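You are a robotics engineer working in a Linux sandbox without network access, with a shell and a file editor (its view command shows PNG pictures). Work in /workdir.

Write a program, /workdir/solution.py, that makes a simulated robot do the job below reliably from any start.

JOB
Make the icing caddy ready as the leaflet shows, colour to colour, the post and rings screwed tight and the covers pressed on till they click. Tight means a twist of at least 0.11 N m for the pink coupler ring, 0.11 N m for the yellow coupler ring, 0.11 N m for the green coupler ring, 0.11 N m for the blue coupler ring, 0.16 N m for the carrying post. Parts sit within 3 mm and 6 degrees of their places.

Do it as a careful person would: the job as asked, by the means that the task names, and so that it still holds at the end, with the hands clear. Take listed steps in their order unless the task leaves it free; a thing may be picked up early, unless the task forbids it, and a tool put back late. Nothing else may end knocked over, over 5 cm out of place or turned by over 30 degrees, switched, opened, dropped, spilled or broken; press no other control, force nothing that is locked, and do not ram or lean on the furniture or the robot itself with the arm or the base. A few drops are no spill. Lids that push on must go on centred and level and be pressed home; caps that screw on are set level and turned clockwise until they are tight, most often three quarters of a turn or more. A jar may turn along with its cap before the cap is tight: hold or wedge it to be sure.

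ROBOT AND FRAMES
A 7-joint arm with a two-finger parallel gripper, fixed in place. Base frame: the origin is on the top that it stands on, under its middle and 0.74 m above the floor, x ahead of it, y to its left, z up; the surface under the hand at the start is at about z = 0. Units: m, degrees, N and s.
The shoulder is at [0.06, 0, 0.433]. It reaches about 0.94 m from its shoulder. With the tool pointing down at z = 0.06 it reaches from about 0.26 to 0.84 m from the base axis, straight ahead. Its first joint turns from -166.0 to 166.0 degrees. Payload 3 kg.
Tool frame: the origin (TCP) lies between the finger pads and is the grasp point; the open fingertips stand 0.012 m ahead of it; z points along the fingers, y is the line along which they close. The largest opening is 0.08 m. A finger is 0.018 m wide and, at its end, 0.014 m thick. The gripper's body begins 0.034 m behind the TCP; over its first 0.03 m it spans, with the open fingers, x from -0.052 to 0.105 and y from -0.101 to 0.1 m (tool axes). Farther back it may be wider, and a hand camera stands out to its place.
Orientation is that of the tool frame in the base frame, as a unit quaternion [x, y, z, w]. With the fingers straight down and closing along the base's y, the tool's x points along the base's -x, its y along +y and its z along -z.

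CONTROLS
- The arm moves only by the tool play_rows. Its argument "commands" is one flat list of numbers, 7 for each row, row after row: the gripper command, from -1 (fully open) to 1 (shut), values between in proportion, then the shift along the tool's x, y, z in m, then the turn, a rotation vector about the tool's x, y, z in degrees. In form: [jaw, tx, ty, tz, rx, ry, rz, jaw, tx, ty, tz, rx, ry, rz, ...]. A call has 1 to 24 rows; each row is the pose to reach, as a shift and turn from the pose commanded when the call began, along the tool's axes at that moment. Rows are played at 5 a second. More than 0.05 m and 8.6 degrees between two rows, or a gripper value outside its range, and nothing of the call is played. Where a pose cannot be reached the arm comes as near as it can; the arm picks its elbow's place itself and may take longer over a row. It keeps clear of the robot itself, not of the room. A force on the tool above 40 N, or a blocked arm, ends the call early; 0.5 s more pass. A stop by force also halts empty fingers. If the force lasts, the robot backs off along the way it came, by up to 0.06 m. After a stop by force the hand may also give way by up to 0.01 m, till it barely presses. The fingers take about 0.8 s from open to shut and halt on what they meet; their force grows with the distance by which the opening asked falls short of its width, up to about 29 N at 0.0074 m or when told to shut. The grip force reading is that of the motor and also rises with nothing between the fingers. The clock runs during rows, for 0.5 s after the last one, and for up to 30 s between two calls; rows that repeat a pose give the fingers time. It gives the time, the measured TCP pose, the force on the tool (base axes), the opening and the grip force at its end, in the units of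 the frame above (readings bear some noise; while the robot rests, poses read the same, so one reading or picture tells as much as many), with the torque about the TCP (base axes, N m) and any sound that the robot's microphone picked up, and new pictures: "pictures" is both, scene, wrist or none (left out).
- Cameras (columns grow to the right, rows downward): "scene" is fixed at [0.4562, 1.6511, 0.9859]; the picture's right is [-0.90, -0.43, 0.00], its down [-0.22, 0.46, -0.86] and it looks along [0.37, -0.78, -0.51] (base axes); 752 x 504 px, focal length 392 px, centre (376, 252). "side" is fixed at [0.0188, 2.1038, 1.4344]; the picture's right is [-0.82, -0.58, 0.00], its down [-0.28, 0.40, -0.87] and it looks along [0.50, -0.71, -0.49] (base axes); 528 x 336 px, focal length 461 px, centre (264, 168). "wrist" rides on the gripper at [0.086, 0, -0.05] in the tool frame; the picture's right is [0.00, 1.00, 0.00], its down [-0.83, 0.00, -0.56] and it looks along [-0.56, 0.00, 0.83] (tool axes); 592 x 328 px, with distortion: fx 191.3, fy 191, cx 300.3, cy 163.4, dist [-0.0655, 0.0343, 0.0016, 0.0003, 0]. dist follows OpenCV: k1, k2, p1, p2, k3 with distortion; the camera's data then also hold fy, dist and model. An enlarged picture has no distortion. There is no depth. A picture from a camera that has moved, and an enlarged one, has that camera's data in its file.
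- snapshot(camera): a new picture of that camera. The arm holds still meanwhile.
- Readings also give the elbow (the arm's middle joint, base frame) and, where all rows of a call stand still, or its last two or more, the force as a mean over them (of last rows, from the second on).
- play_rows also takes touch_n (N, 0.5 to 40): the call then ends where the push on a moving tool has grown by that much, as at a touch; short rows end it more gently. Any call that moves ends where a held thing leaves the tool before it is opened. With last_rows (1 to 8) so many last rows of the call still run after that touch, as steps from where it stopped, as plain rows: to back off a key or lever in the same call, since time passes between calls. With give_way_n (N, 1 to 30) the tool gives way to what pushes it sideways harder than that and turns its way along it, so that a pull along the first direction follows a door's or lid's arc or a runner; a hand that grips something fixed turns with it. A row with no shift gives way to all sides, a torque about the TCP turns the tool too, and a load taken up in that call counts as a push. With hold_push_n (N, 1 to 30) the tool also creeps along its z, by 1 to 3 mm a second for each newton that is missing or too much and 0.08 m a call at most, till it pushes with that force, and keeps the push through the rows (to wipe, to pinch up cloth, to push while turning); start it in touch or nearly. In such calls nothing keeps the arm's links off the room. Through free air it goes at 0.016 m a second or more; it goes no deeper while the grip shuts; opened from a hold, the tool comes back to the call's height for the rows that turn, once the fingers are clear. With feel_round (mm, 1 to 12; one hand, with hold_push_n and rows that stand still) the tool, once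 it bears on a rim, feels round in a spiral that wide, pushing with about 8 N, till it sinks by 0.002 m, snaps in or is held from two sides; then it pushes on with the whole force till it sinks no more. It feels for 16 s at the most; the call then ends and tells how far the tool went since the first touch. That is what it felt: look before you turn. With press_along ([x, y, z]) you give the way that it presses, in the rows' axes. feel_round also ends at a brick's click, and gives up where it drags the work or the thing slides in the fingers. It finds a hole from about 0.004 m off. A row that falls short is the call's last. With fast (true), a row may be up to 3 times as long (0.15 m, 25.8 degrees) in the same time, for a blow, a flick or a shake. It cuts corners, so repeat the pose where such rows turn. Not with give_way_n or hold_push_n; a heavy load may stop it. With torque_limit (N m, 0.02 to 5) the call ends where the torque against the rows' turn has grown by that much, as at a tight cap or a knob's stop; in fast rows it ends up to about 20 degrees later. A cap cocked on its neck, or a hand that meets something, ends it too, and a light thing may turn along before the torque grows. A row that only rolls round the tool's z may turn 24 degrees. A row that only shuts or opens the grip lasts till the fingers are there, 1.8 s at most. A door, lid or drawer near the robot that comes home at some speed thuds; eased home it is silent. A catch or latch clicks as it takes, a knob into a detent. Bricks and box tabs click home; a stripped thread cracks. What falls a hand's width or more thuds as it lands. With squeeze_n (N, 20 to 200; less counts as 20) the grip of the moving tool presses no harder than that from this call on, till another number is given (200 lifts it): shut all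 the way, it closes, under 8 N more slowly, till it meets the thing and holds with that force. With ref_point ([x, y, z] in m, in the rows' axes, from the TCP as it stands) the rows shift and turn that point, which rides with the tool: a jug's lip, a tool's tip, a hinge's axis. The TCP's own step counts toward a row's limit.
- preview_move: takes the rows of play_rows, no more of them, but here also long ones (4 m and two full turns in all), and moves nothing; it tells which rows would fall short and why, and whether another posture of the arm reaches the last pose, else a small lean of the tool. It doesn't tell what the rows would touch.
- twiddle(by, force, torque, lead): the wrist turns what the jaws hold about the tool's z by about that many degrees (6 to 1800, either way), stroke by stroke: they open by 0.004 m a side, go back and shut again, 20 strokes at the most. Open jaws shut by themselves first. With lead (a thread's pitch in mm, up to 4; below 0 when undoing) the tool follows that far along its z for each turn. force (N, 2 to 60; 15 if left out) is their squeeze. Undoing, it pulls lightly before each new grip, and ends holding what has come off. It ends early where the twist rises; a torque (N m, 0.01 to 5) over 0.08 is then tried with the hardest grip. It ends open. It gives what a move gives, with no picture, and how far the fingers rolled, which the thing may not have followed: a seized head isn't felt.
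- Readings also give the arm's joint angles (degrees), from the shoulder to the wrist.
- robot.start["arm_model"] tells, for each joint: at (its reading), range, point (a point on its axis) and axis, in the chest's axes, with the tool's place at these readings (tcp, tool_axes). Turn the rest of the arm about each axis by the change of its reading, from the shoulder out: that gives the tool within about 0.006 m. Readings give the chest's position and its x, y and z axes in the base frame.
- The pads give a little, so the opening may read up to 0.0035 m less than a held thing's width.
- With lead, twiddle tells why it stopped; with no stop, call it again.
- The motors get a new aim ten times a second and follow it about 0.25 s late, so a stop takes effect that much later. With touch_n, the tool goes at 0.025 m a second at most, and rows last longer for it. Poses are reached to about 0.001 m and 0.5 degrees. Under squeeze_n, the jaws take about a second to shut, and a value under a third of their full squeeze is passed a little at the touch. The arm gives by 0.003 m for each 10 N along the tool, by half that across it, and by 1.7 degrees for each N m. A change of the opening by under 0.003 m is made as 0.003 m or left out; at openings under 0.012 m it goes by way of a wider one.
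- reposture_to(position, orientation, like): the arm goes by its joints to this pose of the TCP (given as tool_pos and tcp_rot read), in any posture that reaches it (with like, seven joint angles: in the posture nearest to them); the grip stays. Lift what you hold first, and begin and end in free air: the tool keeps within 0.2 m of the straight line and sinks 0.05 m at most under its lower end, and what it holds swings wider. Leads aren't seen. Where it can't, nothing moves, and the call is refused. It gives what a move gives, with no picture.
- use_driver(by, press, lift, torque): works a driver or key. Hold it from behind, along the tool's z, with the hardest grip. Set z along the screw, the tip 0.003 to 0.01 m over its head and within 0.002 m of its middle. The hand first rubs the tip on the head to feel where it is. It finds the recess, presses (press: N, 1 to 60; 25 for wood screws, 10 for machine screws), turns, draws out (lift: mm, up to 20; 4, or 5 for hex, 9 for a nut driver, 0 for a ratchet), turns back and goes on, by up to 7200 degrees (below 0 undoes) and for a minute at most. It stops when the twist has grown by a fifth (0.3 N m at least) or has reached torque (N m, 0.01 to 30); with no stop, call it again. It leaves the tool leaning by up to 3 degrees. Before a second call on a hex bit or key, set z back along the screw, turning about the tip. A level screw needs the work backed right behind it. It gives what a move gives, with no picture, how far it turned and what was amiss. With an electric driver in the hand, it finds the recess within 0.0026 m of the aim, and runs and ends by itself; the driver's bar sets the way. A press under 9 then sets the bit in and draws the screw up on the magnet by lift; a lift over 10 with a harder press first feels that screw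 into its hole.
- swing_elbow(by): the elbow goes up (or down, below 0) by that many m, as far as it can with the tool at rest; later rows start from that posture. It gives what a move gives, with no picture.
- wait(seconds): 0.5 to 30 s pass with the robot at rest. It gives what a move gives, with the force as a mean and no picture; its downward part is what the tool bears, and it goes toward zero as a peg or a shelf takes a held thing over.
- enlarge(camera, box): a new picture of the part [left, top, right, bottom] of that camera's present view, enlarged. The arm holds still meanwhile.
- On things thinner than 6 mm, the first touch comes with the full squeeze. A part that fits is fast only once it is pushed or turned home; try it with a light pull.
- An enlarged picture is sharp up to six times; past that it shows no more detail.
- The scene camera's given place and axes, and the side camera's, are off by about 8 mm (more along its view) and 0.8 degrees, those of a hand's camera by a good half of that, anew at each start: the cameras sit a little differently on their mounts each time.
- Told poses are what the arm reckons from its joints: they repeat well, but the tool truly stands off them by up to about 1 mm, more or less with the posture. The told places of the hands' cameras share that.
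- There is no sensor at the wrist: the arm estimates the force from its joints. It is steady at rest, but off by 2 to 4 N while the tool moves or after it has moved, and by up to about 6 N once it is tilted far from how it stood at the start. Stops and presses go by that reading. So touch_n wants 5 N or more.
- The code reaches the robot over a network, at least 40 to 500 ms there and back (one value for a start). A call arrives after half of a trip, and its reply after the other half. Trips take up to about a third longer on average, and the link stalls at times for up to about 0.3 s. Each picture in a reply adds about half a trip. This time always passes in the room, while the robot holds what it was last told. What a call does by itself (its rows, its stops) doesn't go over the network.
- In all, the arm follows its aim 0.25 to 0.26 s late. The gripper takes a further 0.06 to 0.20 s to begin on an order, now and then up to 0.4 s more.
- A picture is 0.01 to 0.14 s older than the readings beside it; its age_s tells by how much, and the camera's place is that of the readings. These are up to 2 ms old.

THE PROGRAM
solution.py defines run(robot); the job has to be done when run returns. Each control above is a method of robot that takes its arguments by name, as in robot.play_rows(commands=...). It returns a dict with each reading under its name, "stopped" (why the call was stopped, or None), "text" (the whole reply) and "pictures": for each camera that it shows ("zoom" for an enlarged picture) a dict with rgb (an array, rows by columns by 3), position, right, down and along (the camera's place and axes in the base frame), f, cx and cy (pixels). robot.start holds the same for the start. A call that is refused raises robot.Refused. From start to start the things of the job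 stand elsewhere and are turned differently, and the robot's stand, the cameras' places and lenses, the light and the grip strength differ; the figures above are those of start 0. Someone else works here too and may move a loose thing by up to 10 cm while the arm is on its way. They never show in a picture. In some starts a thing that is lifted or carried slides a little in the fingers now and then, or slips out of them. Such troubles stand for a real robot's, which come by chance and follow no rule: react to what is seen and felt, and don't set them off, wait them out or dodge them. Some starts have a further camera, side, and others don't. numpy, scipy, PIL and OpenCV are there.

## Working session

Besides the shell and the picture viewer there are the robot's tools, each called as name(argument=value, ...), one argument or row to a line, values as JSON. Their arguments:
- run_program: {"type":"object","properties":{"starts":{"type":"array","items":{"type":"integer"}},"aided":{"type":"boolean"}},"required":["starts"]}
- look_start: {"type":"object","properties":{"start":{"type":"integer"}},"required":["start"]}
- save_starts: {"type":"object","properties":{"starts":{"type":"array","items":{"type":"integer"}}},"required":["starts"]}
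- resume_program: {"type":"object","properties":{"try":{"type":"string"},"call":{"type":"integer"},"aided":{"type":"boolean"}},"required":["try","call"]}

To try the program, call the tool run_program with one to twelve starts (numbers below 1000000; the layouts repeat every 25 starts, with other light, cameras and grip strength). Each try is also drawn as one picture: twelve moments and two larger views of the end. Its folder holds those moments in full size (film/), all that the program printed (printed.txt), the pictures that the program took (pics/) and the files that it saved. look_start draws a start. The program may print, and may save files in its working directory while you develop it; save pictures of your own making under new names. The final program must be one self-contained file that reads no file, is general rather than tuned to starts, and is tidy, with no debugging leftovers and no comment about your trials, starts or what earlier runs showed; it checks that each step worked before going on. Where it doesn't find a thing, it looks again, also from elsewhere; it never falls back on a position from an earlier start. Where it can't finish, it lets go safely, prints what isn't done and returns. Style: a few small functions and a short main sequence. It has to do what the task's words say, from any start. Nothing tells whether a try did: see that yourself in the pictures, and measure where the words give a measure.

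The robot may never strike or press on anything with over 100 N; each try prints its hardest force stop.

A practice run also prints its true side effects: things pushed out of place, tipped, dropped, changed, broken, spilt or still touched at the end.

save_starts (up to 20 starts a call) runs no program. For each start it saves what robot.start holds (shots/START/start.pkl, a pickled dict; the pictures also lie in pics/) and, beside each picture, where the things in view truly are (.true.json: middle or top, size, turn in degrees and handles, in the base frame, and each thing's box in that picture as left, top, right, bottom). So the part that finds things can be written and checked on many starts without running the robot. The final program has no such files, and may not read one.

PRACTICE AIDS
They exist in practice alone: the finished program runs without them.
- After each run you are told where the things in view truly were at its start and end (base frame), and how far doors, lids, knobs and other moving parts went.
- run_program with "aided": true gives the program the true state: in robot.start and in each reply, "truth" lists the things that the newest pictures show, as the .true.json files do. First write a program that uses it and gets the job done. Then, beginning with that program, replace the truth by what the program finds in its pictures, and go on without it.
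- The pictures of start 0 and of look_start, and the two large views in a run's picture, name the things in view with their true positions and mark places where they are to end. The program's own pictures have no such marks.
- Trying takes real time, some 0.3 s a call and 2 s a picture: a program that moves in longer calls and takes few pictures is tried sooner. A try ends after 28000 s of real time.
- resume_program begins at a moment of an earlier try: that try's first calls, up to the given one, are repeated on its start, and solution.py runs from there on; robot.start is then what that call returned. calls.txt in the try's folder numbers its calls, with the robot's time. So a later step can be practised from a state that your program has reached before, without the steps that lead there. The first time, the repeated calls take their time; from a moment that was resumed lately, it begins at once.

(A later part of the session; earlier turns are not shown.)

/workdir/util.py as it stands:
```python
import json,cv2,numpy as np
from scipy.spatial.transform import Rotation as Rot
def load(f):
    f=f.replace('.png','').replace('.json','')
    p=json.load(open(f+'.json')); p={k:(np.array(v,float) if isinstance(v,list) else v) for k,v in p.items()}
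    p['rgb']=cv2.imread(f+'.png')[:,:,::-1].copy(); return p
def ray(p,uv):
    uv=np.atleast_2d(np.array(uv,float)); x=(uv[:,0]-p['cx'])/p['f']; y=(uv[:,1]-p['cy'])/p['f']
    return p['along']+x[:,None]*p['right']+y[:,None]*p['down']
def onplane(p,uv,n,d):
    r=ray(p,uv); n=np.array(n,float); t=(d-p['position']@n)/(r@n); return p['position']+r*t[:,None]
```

View /workdir/tmp/m.png

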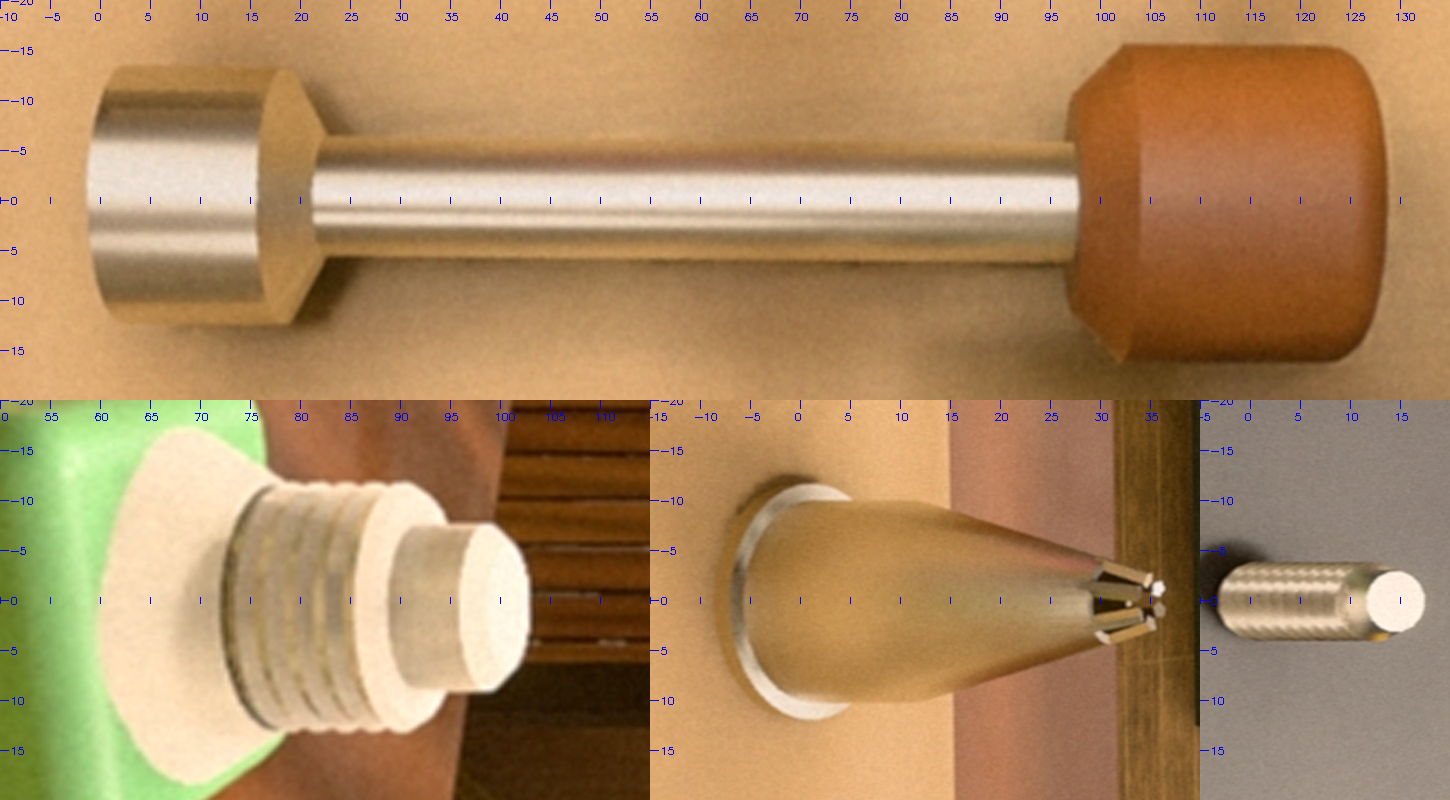

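```bash
cd /workdir
mkdir -p src; cat > src/a_geom.py <<'EOF'
"""Assembles the icing caddy: post, bottles, tips, rings and covers, in the leaflet's order.

Lengths are in metres and angles in degrees. A pose is a 4 x 4 matrix in the base frame. A part's
own frame has its origin in the middle of its foot or mouth and its z along its axis.
"""
import itertools

import cv2
import numpy as np
from scipy.spatial.transform import Rotation

MM = 0.001
X, Y, Z = np.eye(3)
COLOURS = ("pink", "yellow", "green", "blue")


class Trouble(Exception):
    """A step went otherwise than planned."""


# ---------------------------------------------------------------- geometry

def norm(v):
    return np.linalg.norm(v, axis=-1)


def unit(v):
    return v / np.maximum(norm(v), 1e-12)[..., None]


def pose(position=(0, 0, 0), axes=np.eye(3)):
    position, axes = np.asarray(position, float), np.asarray(axes, float)
    result = np.zeros(np.broadcast_shapes(position.shape[:-1], axes.shape[:-2]) + (4, 4))
    result[..., :3, :3], result[..., :3, 3], result[..., 3, 3] = axes, position, 1
    return result


def turn(axis, degrees):
    """The pose, or poses, turned about an axis through the origin."""
    vectors = np.asarray(degrees, float)[..., None] * axis
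    matrices = Rotation.from_rotvec(vectors.reshape(-1, 3), degrees=True).as_matrix()
    return pose(axes=matrices.reshape(vectors.shape + (3,)))


def turn_between(first, second):
    """The rotation vector, in base axes and degrees, that takes one pose's axes to another's."""
    change = second[..., :3, :3] @ np.swapaxes(first[..., :3, :3], -1, -2)
    return Rotation.from_matrix(change).as_rotvec(degrees=True)


def inverse(frame):
    return np.linalg.inv(frame)


def carry(frame, points):
    """Points given in a frame, as they lie outside it."""
    return np.asarray(points) @ np.swapaxes(frame[..., :3, :3], -1, -2) + (
        frame[..., None, :3, 3] if frame.ndim > 2 else frame[:3, 3])


def shifted(frame, offset):
    return pose(offset) @ frame


def heading(vector):
    return np.degrees(np.arctan2(vector[..., 1], vector[..., 0]))


def lean(frame):
    """The angle between a frame's z and the vertical."""
    return np.degrees(np.arccos(np.clip(frame[..., 2, 2], -1, 1)))


def wrap(angle, period=360):
    return (angle + period / 2) % period - period / 2


def hand_down(yaw, tilt=0):
    """A hand that points down, its camera looking toward yaw and its fingers tilted that way."""
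    return turn(Z, yaw) @ turn(Y, 180 - np.asarray(tilt))


def line_of_poses(first, last, step, step_degrees=8):
    shift, vector = last[:3, 3] - first[:3, 3], turn_between(first, last)
    count = int(max(norm(shift) / step, norm(vector) / step_degrees)) + 1
    shares = np.arange(1, count + 1) / count
    axes = turn(unit(vector), shares * norm(vector))[:, :3, :3] @ first[:3, :3]
    return pose(first[:3, 3] + shares[:, None] * shift, axes)


def grid(*ranges):
    return np.array(list(itertools.product(*ranges)), float)


def spaced(low, high, step):
    return np.linspace(low, high, int(np.ceil(abs(high - low) / step - 1e-6)) + 1)
EOF
cat > src/b_arm.py <<'EOF'


# ---------------------------------------------------------------- the arm

class Kinematics:
    """The arm's joints, for judging beforehand which poses it reaches and how it then stands."""

    def __init__(self, start):
        model, chest = start["arm_model"], np.array(start["chest position"])
        self.zero = np.array(model["at"])
        self.points, self.axes = np.array(model["point"]) + chest, unit(np.array(model["axis"]))
        self.tool = pose(model["tcp"] + chest, np.array(model["tool_axes"]).T)
        self.low, self.high = np.array(model["range"]).T + np.array([[4], [-4]])
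        self.low[3] += 10

    def chain(self, joints):
        """The tool's poses and the joints' points and axes for rows of joint angles."""
        frame, points, axes = pose(np.zeros((len(joints), 3))), [], []
        for point, axis, angle in zip(self.points, self.axes, (joints - self.zero).T):
            points.append(carry(frame, point[None])[:, 0])
            axes.append(frame[:, :3, :3] @ axis)
            frame = frame @ pose(point) @ turn(axis, angle) @ pose(-point)
        return frame @ self.tool, np.stack(points, 1), np.stack(axes, 1)

    def first_guess(self, goals):
        bearing = heading(goals[:, :3, 3] - 0.2 * goals[:, :3, 2])
        roll = wrap(bearing - heading(goals[:, :3, 1]) + 90 + 45) - 45
        joints = np.tile([0.0, 30, 0, 100, 0, 45, 0], (len(goals), 1))
        joints[:, 0], joints[:, 6] = bearing, roll
        return joints

    def solve(self, goals, joints=None, rounds=40):
        """Joint angles for tool poses, with the elbow kept up, and which poses they reach."""
        joints = self.first_guess(goals) if joints is None else joints + np.zeros((len(goals), 7))
        for done in range(rounds):
            tool, points, axes = self.chain(joints)
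            error = np.hstack([goals[:, :3, 3] - tool[:, :3, 3], 0.3 * np.radians(turn_between(tool, goals))])
            rates = np.concatenate([np.cross(axes, tool[:, None, :3, 3] - points), 0.3 * axes], 2)
            wish = np.radians(joints) * [0, 0, -0.3, 0, 0, 0, 0] * (done < rounds - 6)
            rest = error - np.einsum("njk,nj->nk", rates, wish)
            square = np.swapaxes(rates, 1, 2) @ rates + 3e-4 * np.eye(6)
            step = np.degrees(wish + (rates @ np.linalg.solve(square, rest[..., None]))[..., 0])
            step /= np.maximum(1, np.abs(step).max(1, keepdims=True) / 20)
            joints = np.clip(joints + step, self.low, self.high)
        return joints, norm(error) < 1 * MM

    def slack(self, joints):
        """How many degrees the joint nearest to its limit has left."""
        return np.minimum(joints - self.low, self.high - joints).min(-1)

    def link_points(self, joints):
        """Points along the forearm and wrist; the links lie within LINK_RADIUS of them."""
        _, points, axes = self.chain(joints)
        elbow, wrist, flange, side = points[:, 3], points[:, 5], points[:, 6], 0.055 * axes[:, 5]
        forearm = [wrist + share * (elbow - wrist) + sign * side
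                   for share in (0, 0.2, 0.4, 0.6, 0.8) for sign in (-1, 0, 1)]
        return np.stack(forearm + [flange - 0.107 * axes[:, 6]], 1)


LINK_RADIUS = 0.06


class Arm:
    """Moves the tool to poses in the base frame and keeps the newest readings."""

    def __init__(self, robot):
        self.robot, self.kinematics = robot, Kinematics(robot.start)
        self.jaw = -1.0
        self.read(robot.start)

    def read(self, reply):
        self.reply = reply
        self.tool = pose(reply["tool_pos"], Rotation.from_quat(reply["tcp_rot"]).as_matrix())
        self.joints, self.width = np.array(reply["joint angles"]), reply["width"]
        return reply

    def play(self, poses, **options):
        """Plays tool poses as rows, over several calls if need be, until one is stopped."""
        for first in range(0, len(poses), 24):
            changes = inverse(self.tool) @ np.array(poses[first:first + 24])
            rows = np.column_stack([np.full(len(changes), self.jaw), changes[:, :3, 3],
                                    turn_between(np.eye(4), changes)])
            if self.read(self.robot.play_rows(commands=rows.ravel().tolist(), **options))["stopped"]:
                break
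        return self.reply

    def move(self, goal, step=0.04, **options):
        return self.play([*line_of_poses(self.tool, goal, step), goal], **options)

    def reach(self, goal, step=0.04):
        """Goes straight to a pose through free air."""
        for _ in range(3):
            self.move(goal, step)
            if self.reply["stopped"] and "force" in self.reply["stopped"]:
                break
            if self.off(goal) < 3 * MM:
                return
        raise Trouble(f"the arm fell short of a pose ({self.reply['stopped']})")

    def off(self, goal):
        return norm(goal[:3, 3] - self.tool[:3, 3]) + 0.002 * norm(turn_between(self.tool, goal))

    def settle(self, goal):
        """Takes out what is left of the way to a nearby pose."""
        for _ in range(3):
            if self.off(goal) < 0.5 * MM:
                break
            self.move(goal)

    def swing(self, goal, joints):
        """Goes by the joints to a high pose, in the given posture."""
        orientation = Rotation.from_matrix(goal[:3, :3]).as_quat()
        self.read(self.robot.reposture_to(position=goal[:3, 3].tolist(), orientation=orientation.tolist(),
                                          like=joints.tolist()))

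    def open(self, width=0.08):
        self.jaw = float(np.clip(1 - width / 0.04, -1, 1))
        self.play([self.tool] * 2)

    def shut(self):
        self.jaw = 1.0
        self.play([self.tool] * 3)
EOF
cat > src/c_shapes.py <<'EOF'


# ---------------------------------------------------------------- shapes

def edge_rows(points, tangents, first, second, rounding=0.0, crease=False):
    """Rows of point, tangent, the normals of the two faces that meet there, rounding and crease."""
    columns = np.broadcast_arrays(points, tangents, first, second)
    return np.hstack([*columns, np.tile([rounding, crease], (len(points), 1))])


def straight_edge(start, end, first=Z, second=Z, step=4 * MM, **kind):
    start, end = np.array(start, float), np.array(end, float)
    shares = spaced(0, 1, step / norm(end - start))[1:-1, None]
    return edge_rows(start + shares * (end - start), unit(end - start), first, second, **kind)


def outline(corners, step):
    return np.vstack([straight_edge(a, b, step=step, crease=True)
                      for a, b in zip(corners, np.roll(corners, -1, 0))])


def rectangle(x_range, y_range, z=0.0):
    return np.array([[x_range[i], y_range[j], z] for i, j in ((0, 0), (1, 0), (1, 1), (0, 1))])


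def around(angles, radial, height=0.0):
    angles = np.radians(angles)
    return np.stack([radial * np.cos(angles), radial * np.sin(angles), height + 0 * angles], -1)


def lathe_edges(profile, creases, step):
    """The edges of a turned shape: its rims, and lines along its sides that may form its outline."""
    sides = np.diff(profile, axis=0)
    normals, rows = unit(sides[:, ::-1] * [1, -1]), []
    for index in range(1, len(profile) - 1):
        angles = spaced(0, 360, np.degrees(step / profile[index, 0]))[:-1]
        rows.append(edge_rows(around(angles, *profile[index]), around(angles + 90, 1),
                              around(angles, *normals[index - 1]), around(angles, *normals[index]),
                              crease=index in creases))
    angles = np.arange(0, 360, 7.5)
    for corner, side, normal in zip(profile, sides, normals):
        count = int(norm(side) / step) if side[1] > 0 else 0
        for share in (np.arange(count) + 0.5) / max(count, 1):
            rows.append(edge_rows(around(angles, *(corner + share * side)), around(angles, *unit(side)),
                                  around(angles - 3.75, *normal), around(angles + 3.75, *normal)))
    return np.vstack(rows)


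class Shape:
    """Something with known edges."""

    def __init__(self, edges, length=0.0):
        self.edges, self.length = edges, length
        self.middle = Z * length / 2

    def inside(self, points):
        return np.zeros(points.shape[:-1], bool)

    def seen_edges(self, eye):
        """Points and tangents of the edges that an eye, given in the shape's frame, sees."""
        sight = eye - self.edges[:, :3]
        facing = [np.einsum("nk,nk->n", sight, self.edges[:, k:k + 3]) for k in (6, 9)]
        chosen = (facing[0] * facing[1] < 0) | (self.edges[:, 13] > 0)
        rows, sight = self.edges[chosen], unit(sight[chosen])
        outward = unit(np.cross(rows[:, 3:6], sight))
        outward *= np.sign(np.einsum("nk,nk->n", outward, rows[:, 6:9] + rows[:, 9:12]))[:, None]
        points = rows[:, :3] + rows[:, 12:13] * outward
        steps = np.geomspace(1.5 * MM, max(self.length, 0.04), 16)
        shown = ~self.inside(points[:, None] + steps[:, None] * sight[:, None]).any(1)
        return points[shown], rows[shown, 3:6]


class Turned(Shape):
    """A round part. Its profile, in mm, runs up the outside; a bore is given from its mouth on."""

    def __init__(self, profile, creases, bore=(), step=2.5 * MM):
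        self.profile = np.array(profile) * MM
        self.bore = np.array(bore or [(0, 0)]) * MM
        super().__init__(lathe_edges(self.profile, creases, step), self.profile[-1, 1])
        self.radius = self.profile[:, 0].max()
        self.skin = np.vstack([around(spaced(0, 360, np.degrees(MM / max(r, MM))), r, h)
                               for a, b in zip(self.profile, self.profile[1:])
                               for r, h in a + spaced(0, 1, MM / norm(b - a))[:, None] * (b - a)])

    def inside(self, points):
        radius, height, skin = norm(points[..., :2]), points[..., 2], 0.3 * MM
        outer = np.interp(height, self.profile[1:-1, 1], self.profile[1:-1, 0])
        inner = np.interp(height, self.bore[:, 1], self.bore[:, 0], right=0)
        return ((height > self.profile[0, 1] + skin) & (height < self.length - skin)
                & (radius < outer - skin) & (radius > inner + skin * (inner > 0)))


class Bottle(Turned):
    """A square body with rounded edges under a turned neck."""

    HALF, HEIGHT, ROUNDING = 22 * MM, 70 * MM, 4 * MM

    def __init__(self, profile, creases):
        super().__init__(profile, creases)
        self.core = np.array([self.HALF, self.HALF, self.HEIGHT / 2]) - self.ROUNDING
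        self.centre = Z * self.HEIGHT / 2
        for along, first, second in ((X, Y, Z), (Y, Z, X), (Z, X, Y)):
            for a, b in grid((-1, 1), (-1, 1)):
                ends = [self.centre + self.core * (a * first + b * second + end * along) for end in (-1, 1)]
                edge = straight_edge(*ends, a * first, b * second, rounding=self.ROUNDING)
                self.edges = np.vstack([self.edges, edge])
        box = grid(*[spaced(-half, half, MM) for half in self.core + self.ROUNDING])
        box = box[(np.abs(box) > self.core + self.ROUNDING - MM / 2).any(1)]
        nearest = np.clip(box, -self.core, self.core)
        self.skin = np.vstack([self.skin, self.centre + nearest + self.ROUNDING * unit(box - nearest)])
        self.radius = self.HALF

    def inside(self, points):
        beyond = np.maximum(np.abs(points - self.centre) - self.core, 0)
        return super().inside(points) | (norm(beyond) < self.ROUNDING - 0.3 * MM)


SHAPES = {
    "post": Turned([(4, 0), (13, 0), (13, 17), (6, 21), (6, 96), (11, 96), (16, 101), (16, 120.5), (15, 123),
                    (12.5, 124), (0, 124)], creases=(1, 2, 3, 4), step=3 * MM),
    "bottle": Bottle([(0, 70), (18, 70), (12.3, 77), (12.3, 91), (8.4, 91), (8.4, 101), (0, 101)], creases=(1, 3, 5)),
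    "tip": Turned([(0, 0), (9, 0), (11.8, 0), (11.8, 1.5), (10, 1.5), (10, 12), (4.3, 30), (2.5, 35), (0, 35)],
                  creases=(1, 3, 4, 6), bore=[(9, 0), (9, 12), (3, 30)], step=2 * MM),
    "ring": Turned([(0, 0), (13.2, 0), (17.2, 0), (17.2, 18), (10.4, 18), (0, 18)], creases=(1, 2, 3, 4),
                   bore=[(13.2, 0), (13.2, 14.9), (10.4, 15), (10.4, 18)]),
    "cover": Turned([(0, 0), (11, 0), (14, 0), (14, 33.6), (12.6, 35), (0, 35)], creases=(1, 2, 4),
                    bore=[(11, 0), (11, 33)]),
}

# The caddy's frame lies at the foot of its stud, with x along the row of pockets and the labels at -y.
CADDY_X, CADDY_Y, CADDY_TOP = (-0.175, 0.175), (-0.051, 0.039), 0.046
POCKETS, POCKET_HALF = (-0.138, -0.058, 0.058, 0.138), 0.0228
LABEL_Y, LABEL_HALF, LABEL_Z = (-0.0455, -0.030), 0.0225, 0.0009
POCKET_RIMS = [rectangle((x - POCKET_HALF, x + POCKET_HALF), (-POCKET_HALF, POCKET_HALF)) for x in POCKETS]
LABELS = [rectangle((x - LABEL_HALF, x + LABEL_HALF), LABEL_Y, LABEL_Z) for x in POCKETS]
CADDY = Shape(np.vstack([outline(rectangle(CADDY_X, CADDY_Y), 10 * MM)]
                        + [outline(corners, 5 * MM) for corners in POCKET_RIMS + LABELS]))

# The hand as boxes in the tool frame: middle, half size (mm) and turn about y. Fingers as when shut.
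FINGER = [((0, 7.5, 3), (9, 7.5, 9), 0), ((0, 15.5, -11), (10, 6.5, 5), 0), ((0, 19.5, -25), (11, 7.5, 9), 0)]
HAND = [((0, 0, -46), (20, 103, 12), 0), ((0, 0, -84), (28, 103, 26), 0), ((-42, 0, -64), (11, 16, 18), 0),
        ((92, 0, -67), (12.5, 17, 12.5), -34), ((56, 0, -85), (30, 6, 6), -21), ((0, 0, -150), (46, 46, 40), 0),
        ((-45, -45, -125), (32, 32, 16), 0)]


def box_points(boxes, step):
    """Points on the faces of boxes."""
    clouds = []
    for middle, half, angle in boxes:
        points = grid(*[spaced(-h, h, step / MM) for h in half])
        points = points[(np.abs(points) >= half).any(1)]
        clouds.append(carry(pose(middle) @ turn(Y, angle), points) * MM)
    return clouds


def finger_clouds(width, step):
    return [(cloud + Y * width / 2) * [1, side, 1] for cloud in box_points(FINGER, step) for side in (-1, 1)]
EOF
cat > src/d_view.py <<'EOF'


# ---------------------------------------------------------------- pictures

def camera_pose(picture):
    axes = np.stack([picture["right"], picture["down"], picture["along"]], 1)
    return pose(picture["position"], Rotation.from_matrix(axes).as_matrix())


class Mount:
    """Where the wrist camera sits on the tool, as told and as corrected from pictures."""

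    def __init__(self, picture, tool):
        self.told, self.correction = inverse(tool) @ camera_pose(picture), np.eye(4)
        self.lens = {name: picture[name] for name in ("f", "cx", "cy", "dist")}
        self.size = np.array(picture["rgb"].shape[1::-1])

    def box(self, target, zoom):
        """The part of the camera's picture to enlarge round a point given in the tool frame."""
        x, y, z = carry(inverse(self.told @ self.correction), target)
        lens, square = self.lens, (x * x + y * y) / (z * z)
        scale = lens["f"] / z * (1 + lens["dist"][0] * square + lens["dist"][1] * square ** 2)
        half = self.size / 2 / zoom
        centre = np.clip([lens["cx"] + scale * x, lens["cy"] + scale * y], half, self.size - half)
        return np.clip([*(centre - half), *(centre + half)], 0, [*self.size, *self.size]).round(1).tolist()


class View:
    """An enlarged wrist picture with its camera."""

    def __init__(self, picture, mount, width):
        self.mount, self.told, self.width = mount, camera_pose(picture), width
        self.focal, self.centre = picture["f"], np.array([picture["cx"], picture["cy"]]) - 0.5
        self.rgb = cv2.GaussianBlur(np.asarray(picture["rgb"], np.float32), (0, 0), 0.7)
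        self.tool = self.told @ inverse(mount.told)
        self.fingers = self.cover([carry(self.tool, cloud) for cloud in finger_clouds(width, 0.05)], 2 * MM)

    @property
    def camera(self):
        return self.told @ self.mount.correction

    @property
    def eye(self):
        return self.camera[:3, 3]

    def project(self, points):
        local = carry(inverse(self.camera), points)
        return self.centre + self.focal * local[..., :2] / np.maximum(local[..., 2:], 0.01)

    def on_level(self, pixels, z):
        """Where the rays through pixels meet the level z."""
        slopes = (np.asarray(pixels) - self.centre) / self.focal
        rays = np.append(slopes, np.ones_like(slopes[..., :1]), -1) @ self.camera[:3, :3].T
        return self.eye + rays * (z - self.eye[2]) / np.minimum(rays[..., 2:], -0.02)

    def pixels_per_metre(self, point):
        return self.focal / max((point - self.eye) @ self.camera[:3, 2], 0.01)

    def cover(self, clouds, margin=0.0):
        """The mask of the pixels that the hulls of some clouds of points cover."""
        mask = np.zeros(self.rgb.shape[:2], np.uint8)
        for cloud in clouds:
            hull = cv2.convexHull(np.clip(self.project(cloud), -2e4, 2e4).round().astype(np.int32))
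            cv2.fillConvexPoly(mask, hull, 1)
            if margin:
                cv2.polylines(mask, [hull], True, 1, 1 + int(2 * margin * self.pixels_per_metre(cloud.mean(0))))
        return mask > 0

    def shows(self, pixels, hidden=None, border=3):
        """Which pixels lie in the picture and are not covered."""
        size = np.array(self.rgb.shape[1::-1])
        column, row = np.moveaxis(np.clip(pixels, 0, size - 1).astype(int), -1, 0)
        covered = self.fingers if hidden is None else self.fingers | hidden
        return ((pixels > border) & (pixels < size - 1 - border)).all(-1) & ~covered[row, column]

    def sample(self, pixels, image=None):
        maps = np.asarray(pixels, np.float32)
        return cv2.remap(self.rgb if image is None else image, maps, None, cv2.INTER_LINEAR,
                         borderMode=cv2.BORDER_REPLICATE)

    def edges(self, shape, frame, hidden=None):
        """The shape's edge points in sight: in space, in the picture, and their normals there."""
        points, tangents = shape.seen_edges(carry(inverse(frame), self.eye))
        pixels = self.project(carry(frame, points))
        along = self.project(carry(frame, points + 0.1 * MM * tangents)) - pixels
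        shown = self.shows(pixels, hidden)
        return carry(frame, points)[shown], pixels[shown], unit(along[shown, ::-1] * [1, -1])

    def nearest_edges(self, pixels, normals, spread):
        """How far along each normal the picture has an edge, and how well that one matches."""
        offsets = np.arange(-2 * np.ceil(spread) - 2, 2 * np.ceil(spread) + 2.1, 0.5)
        across = pixels[:, None] + offsets[:, None] * normals[:, None]
        along = normals[:, None, ::-1] * [1, -1]
        lines = [np.sqrt(self.sample(across + k * along) + 20) for k in (-2.4, -1.2, 0, 1.2, 2.4)]
        profile = sum(lines) / len(lines)
        rise = norm(profile[:, 4:] - profile[:, :-4])
        before, at, after = rise[:, :-2], rise[:, 1:-1], rise[:, 2:]
        places = offsets[3:-3] + 0.25 * np.clip((before - after) / np.minimum(before - 2 * at + after, -1e-6), -1, 1)
        match = (at >= before) * (at > after) * at ** 2 / (at ** 2 + 0.45 ** 2) * np.exp(-0.5 * (places / spread) ** 2)
        best = np.arange(len(pixels)), match.argmax(1)
        return places[best], match[best]


def edge_equations(view, shape, frame, spread, hidden):
    """Normal equations for a small change of a shape's pose and of the camera's mount."""
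    points, pixels, normals = view.edges(shape, frame, hidden)
    if not len(points):
        return np.zeros((12, 12)), np.zeros(12), np.zeros(0)
    middle = carry(frame, shape.middle)
    spread = max(spread * view.pixels_per_metre(middle), 1.0)
    offsets, match = view.nearest_edges(pixels, normals, spread)
    local = carry(inverse(view.camera), points)
    slant = -np.einsum("nk,nk->n", normals, local[:, :2]) / local[:, 2]
    rate = np.column_stack([normals, slant]) * view.focal / local[:, 2:]
    in_base = rate @ view.camera[:3, :3].T
    rows = np.hstack([in_base, np.radians(np.cross(points - middle, in_base)),
                      -rate, -np.radians(np.cross(local, rate))])
    weighted = rows.T * match / (2 * spread) ** 2
    return weighted @ rows, weighted @ offsets, match


def nudged(frame, change, about):
    """A pose shifted by change[:3] and turned by the rotation vector change[3:] about a point."""
    return pose(about + change[:3]) @ turn(unit(change[3:]), norm(change[3:])) @ pose(-about) @ frame


RESTING = (0.02, 0.02, 0.05 * MM, 0.05, 0.05, 30)
FREE = (0.02, 0.02, 0.02, 30, 30, 30)
FINE = (2.5 * MM, 1.6 * MM, 1 * MM, 0.6 * MM, 0.4 * MM, 0.3 * MM, 0.25 * MM)


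def fit(views, shape, guess, leeway=RESTING, spreads=FINE, hidden=None, axes=np.eye(3), mount_leeway=None):
    """The pose near a guess at which a shape's edges lie on those of the pictures, and how well they do.

    The leeway tells how far the guess may be off, in shifts along and turns about the given axes.
    With a mount_leeway the camera's mount is corrected at the same time.
    """
    frame, mount, count = guess, views[0].mount, 6 if mount_leeway is None else 12
    hidden, both = hidden or [None] * len(views), np.kron(np.eye(2), axes)
    prior = np.zeros((12, 12))
    prior[:6, :6] = both @ np.diag(np.power(leeway, -2.0)) @ both.T
    prior[6:, 6:] = np.diag(np.power(mount_leeway or FREE, -2.0))
    for spread in np.repeat(spreads, 2):
        squares, sides, matches = zip(*[edge_equations(view, shape, frame, spread, mask)
                                        for view, mask in zip(views, hidden)])
        middle = carry(frame, shape.middle)
        drift = np.concatenate([middle - carry(guess, shape.middle), turn_between(guess, frame),
                                mount.correction[:3, 3], turn_between(np.eye(4), mount.correction)])
        change = np.linalg.solve((sum(squares) + prior)[:count, :count], (sum(sides) - prior @ drift)[:count])
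        frame = nudged(frame, change[:6], middle)
        if mount_leeway:
            mount.correction = mount.correction @ nudged(np.eye(4), change[6:], np.zeros(3))
    matches = np.concatenate(matches)
    return frame, matches.sum() / max(len(matches), 25)


def top_view(view, frame, x_range, y_range, step):
    """The picture as seen from straight above a frame's plane, and where it shows anything."""
    x, y = np.meshgrid(np.arange(*x_range, step), np.arange(*y_range, step))
    pixels = view.project(carry(frame, np.stack([x, y, 0 * x], -1)))
    return view.sample(pixels), view.shows(pixels)


def caddy_template(angle, step):
    """Brightness and extent of the caddy with a strip of board round it, seen from above."""
    size = int(0.4 / step)
    brightness, extent = np.zeros((2, size, size), np.float32)
    strip = rectangle(np.add(CADDY_X, (-0.012, 0.012)), np.add(CADDY_Y, (-0.012, 0.012)))
    layers = [(extent, strip, 1), (brightness, strip, 0.8), (brightness, rectangle(CADDY_X, CADDY_Y), 0.35)]
    layers += [(brightness, rim, 0.2) for rim in POCKET_RIMS] + [(brightness, label, 0.9) for label in LABELS]
    for image, corners, value in layers:
        pixels = carry(turn(Z, angle), corners)[:, :2] / step + size // 2
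        cv2.fillConvexPoly(image, (pixels * 16).astype(np.int32), value, shift=4)
    return cv2.GaussianBlur(brightness, (0, 0), 1), extent


def spot_caddy(view):
    """The caddy's pose in a wide picture, and how well its edges match there."""
    step, level = 4 * MM, pose([*view.eye[:2], CADDY_TOP])
    image, shown = top_view(view, level, (-0.7, 0.7), (-0.7, 0.7), step)
    brightness = cv2.GaussianBlur(np.where(shown, image.max(2), image.mean()), (0, 0), 1)
    finds = []
    for angle in range(0, 360, 3):
        template, extent = caddy_template(angle, step)
        likeness = cv2.matchTemplate(brightness, template, cv2.TM_CCOEFF_NORMED, mask=extent)
        _, best, _, corner = cv2.minMaxLoc(np.where(np.abs(likeness) < 1, likeness, 0))
        middle = (np.array(corner) + len(template) // 2) * step - 0.7
        finds.append((best, level @ pose([*middle, 0]) @ turn(Z, angle)))
    finds.sort(key=lambda find: -find[0])
    fits = [fit([view], CADDY, guess, spreads=(5 * MM, 3 * MM, 2 * MM, MM)) for _, guess in finds[:6]]
    return max(fits, key=lambda result: result[1])
EOF
cat > build.sh <<'EOF'
#!/bin/bash
cat "$@" > /workdir/solution.py
EOF
chmod +x build.sh
cat > exp3.py <<'EOF'


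def view_pose(arm, target, direction, distance, yaws, tilts=(-35, -21, -10, 0, 12, 24)):
    options = grid(yaws, tilts)
    hands = hand_down(options[:, 0], options[:, 1])
    eye = target + unit(np.array(direction, float)) * distance
    hands[:, :3, 3] = eye - hands[:, :3, :3] @ arm.mount.told[:3, 3]
    sight = unit(target - eye) @ hands[:, :3, :3]
    aside = np.degrees(np.arccos(sight @ [-np.sin(np.radians(22)), 0, np.cos(np.radians(22))]))
    joints, ok = arm.kinematics.solve(hands)
    cost = aside + 0.03 * np.abs(joints - arm.joints).sum(1) + 1000 * ~ok + np.maximum(0, 15 - arm.kinematics.slack(joints))
    best = cost.argmin()
    return hands[best], joints[best], cost[best]

def run(robot):
    import time, pickle
    arm = Arm(robot); arm.mount = mount = Mount(robot.start["pictures"]["wrist"], arm.tool); log = []
    def snap(tag, target, zoom):
        r = robot.enlarge(camera="wrist", box=mount.box(carry(inverse(arm.tool), target), zoom))
        log.append((tag, r["pictures"]["zoom"], arm.width, arm.joints, r.get("truth")))
        return View(r["pictures"]["zoom"], mount, arm.width)
    def go(tag, target, direction, distance, yaws, zoom, **k):
        T, q, cost = view_pose(arm, target, direction, distance, yaws, **k)
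        if cost > 500: print(tag, 'unreachable'); return None
        t = arm.reply['clock']
        arm.swing(T, q); e1 = arm.off(T); d1=(arm.joints - q).round(0); arm.move(T)
        print(tag, 'cost %.0f' % cost, q.round(0), d1, (arm.joints - q).round(0), 'off %.4f %.4f' % (e1, arm.off(T)), 'dt %.1f' % (arm.reply['clock'] - t), arm.reply['stopped'])
        return snap(tag, target, zoom)
    arm.reach(shifted(arm.tool, Z * (0.42 - arm.tool[2, 3])))
    p = unit(arm.tool[:3, 3] * [1, 1, 0]) * 0.55
    v = go('wide', p, Z, 0.6, [heading(p)], 1.0, tilts=(-28,))
    caddy, q = spot_caddy(v); print('caddy', caddy[:3, 3].round(4), heading(caddy[:3, 0]), q)
    c, yaw = caddy[:3, 3], heading(caddy[:3, 0]); views = []
    for y, d in ((-90, (0, 0, 1)), (-90, (0, -0.5, 1)), (0, (-0.4, -0.1, 1)), (180, (0.4, -0.1, 1)), (90, (0, -0.4, 1)), (-90, (0, 0.35, 1))):
        v = go('cal', c, caddy[:3, :3] @ d, 0.40, yaw + y + np.array([-30, -15, 0, 15, 30]), 2.4, tilts=(-50, -35, -21, -10, 0, 12))
        if v: views.append(v)
    caddy, q = fit(views, CADDY, caddy, (0.02, 0.02, 0.005, 0.05, 0.05, 10), (8 * MM, 6 * MM, 4 * MM) + FINE, mount_leeway=(0.005,) * 3 + (0.5,) * 3)
    print('caddy', caddy[:3, 3].round(4), heading(caddy[:3, 0]), q, 'mount', mount.correction[:3, 3].round(4), turn_between(np.eye(4), mount.correction).round(2))
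    for x in np.arange(-0.45, 0.56, 0.11):
        go('survey', carry(caddy, [x, -0.03, -0.03]), Z, 0.44, [yaw, yaw + 180], 2.6, tilts=(-30, -21, -10))
    pickle.dump((robot.start['pictures']['wrist'], robot.start['tool_pos'], robot.start['tcp_rot'], log), open('log.pkl', 'wb'))
EOF
./build.sh src/[a-d]_*.py exp3.py; cat > t1.py <<'EOF'
from solution import *
import pickle,time
from util import load
np.set_printoptions(precision=4,suppress=True,linewidth=160)
st=pickle.load(open('shots/0/start.pkl','rb'))
arm=Arm(type('R',(),{'start':st})); k=arm.kinematics
q=np.array([[35.2, 53.3, 2.3, 73.8, 1.6, 127.6, 2.9],[57.1, 30.7, 17.8, 58.7, -5.2, 69.6, -10.5]]); T,p,a=k.chain(q); print(T[:,:3,3],Rotation.from_matrix(T[:,:3,:3]).as_quat())
print(k.solve(T)); print(k.link_points(q)[0,[1,-1]], p[0])
m=Mount(st['pictures']['wrist'],arm.tool)
v=View(load('runs/005_start0/pics/031_zoom'),m,0.08); t=time.time(); c,q=spot_caddy(v); print(c[:3,3],heading(c[:3,0]),q,time.time()-t)
vs=[View(load(f'runs/005_start0/pics/{n}_zoom'),m,0.08) for n in ('020','023','027','031','034')]
c,q=fit(vs,CADDY,c,(0.02, 0.02, 0.005, 0.05, 0.05, 10), (8 * MM, 6 * MM, 4 * MM) + FINE, mount_leeway=(0.005,) * 3 + (0.5,) * 3);print(c[:3,3],heading(c[:3,0]),q,m.correction[:3,3],turn_between(np.eye(4),m.correction),time.time()-t)
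EOF
python3 t1.py
```

```text
[[0.4403 0.2971 0.2506]
 [0.3301 0.7206 0.5999]] [[-0.2396  0.7578 -0.1796 -0.5798]
 [-0.6442  0.7395  0.1267  0.1484]]
(array([[ 36.8409,  53.2762,   0.0068,  73.7864,   2.5425, 127.643 ,   1.7741],
       [ 68.3061,  29.8099,   0.01  ,  58.7004,   5.3596,  69.6067, -14.7084]]), array([ True,  True]))
[[0.5882 0.3937 0.39  ]
 [0.6043 0.4109 0.3052]] [[0.06   0.     0.4329]
 [0.06   0.     0.4329]
 [0.2671 0.146  0.6218]
 [0.3054 0.1772 0.5557]
 [0.5882 0.3937 0.39  ]
 [0.5882 0.3937 0.39  ]
 [0.5195 0.3521 0.277 ]]
[0.508  0.2695 0.046 ] 134.79179054690326 0.918652488379062 2.0095086097717285
[0.5051 0.2718 0.0467] 134.82054075982265 0.9194567837121538 [0.0041 0.0013 0.0009] [-0.0197 -0.0572 -0.0113] 2.3484814167022705
```

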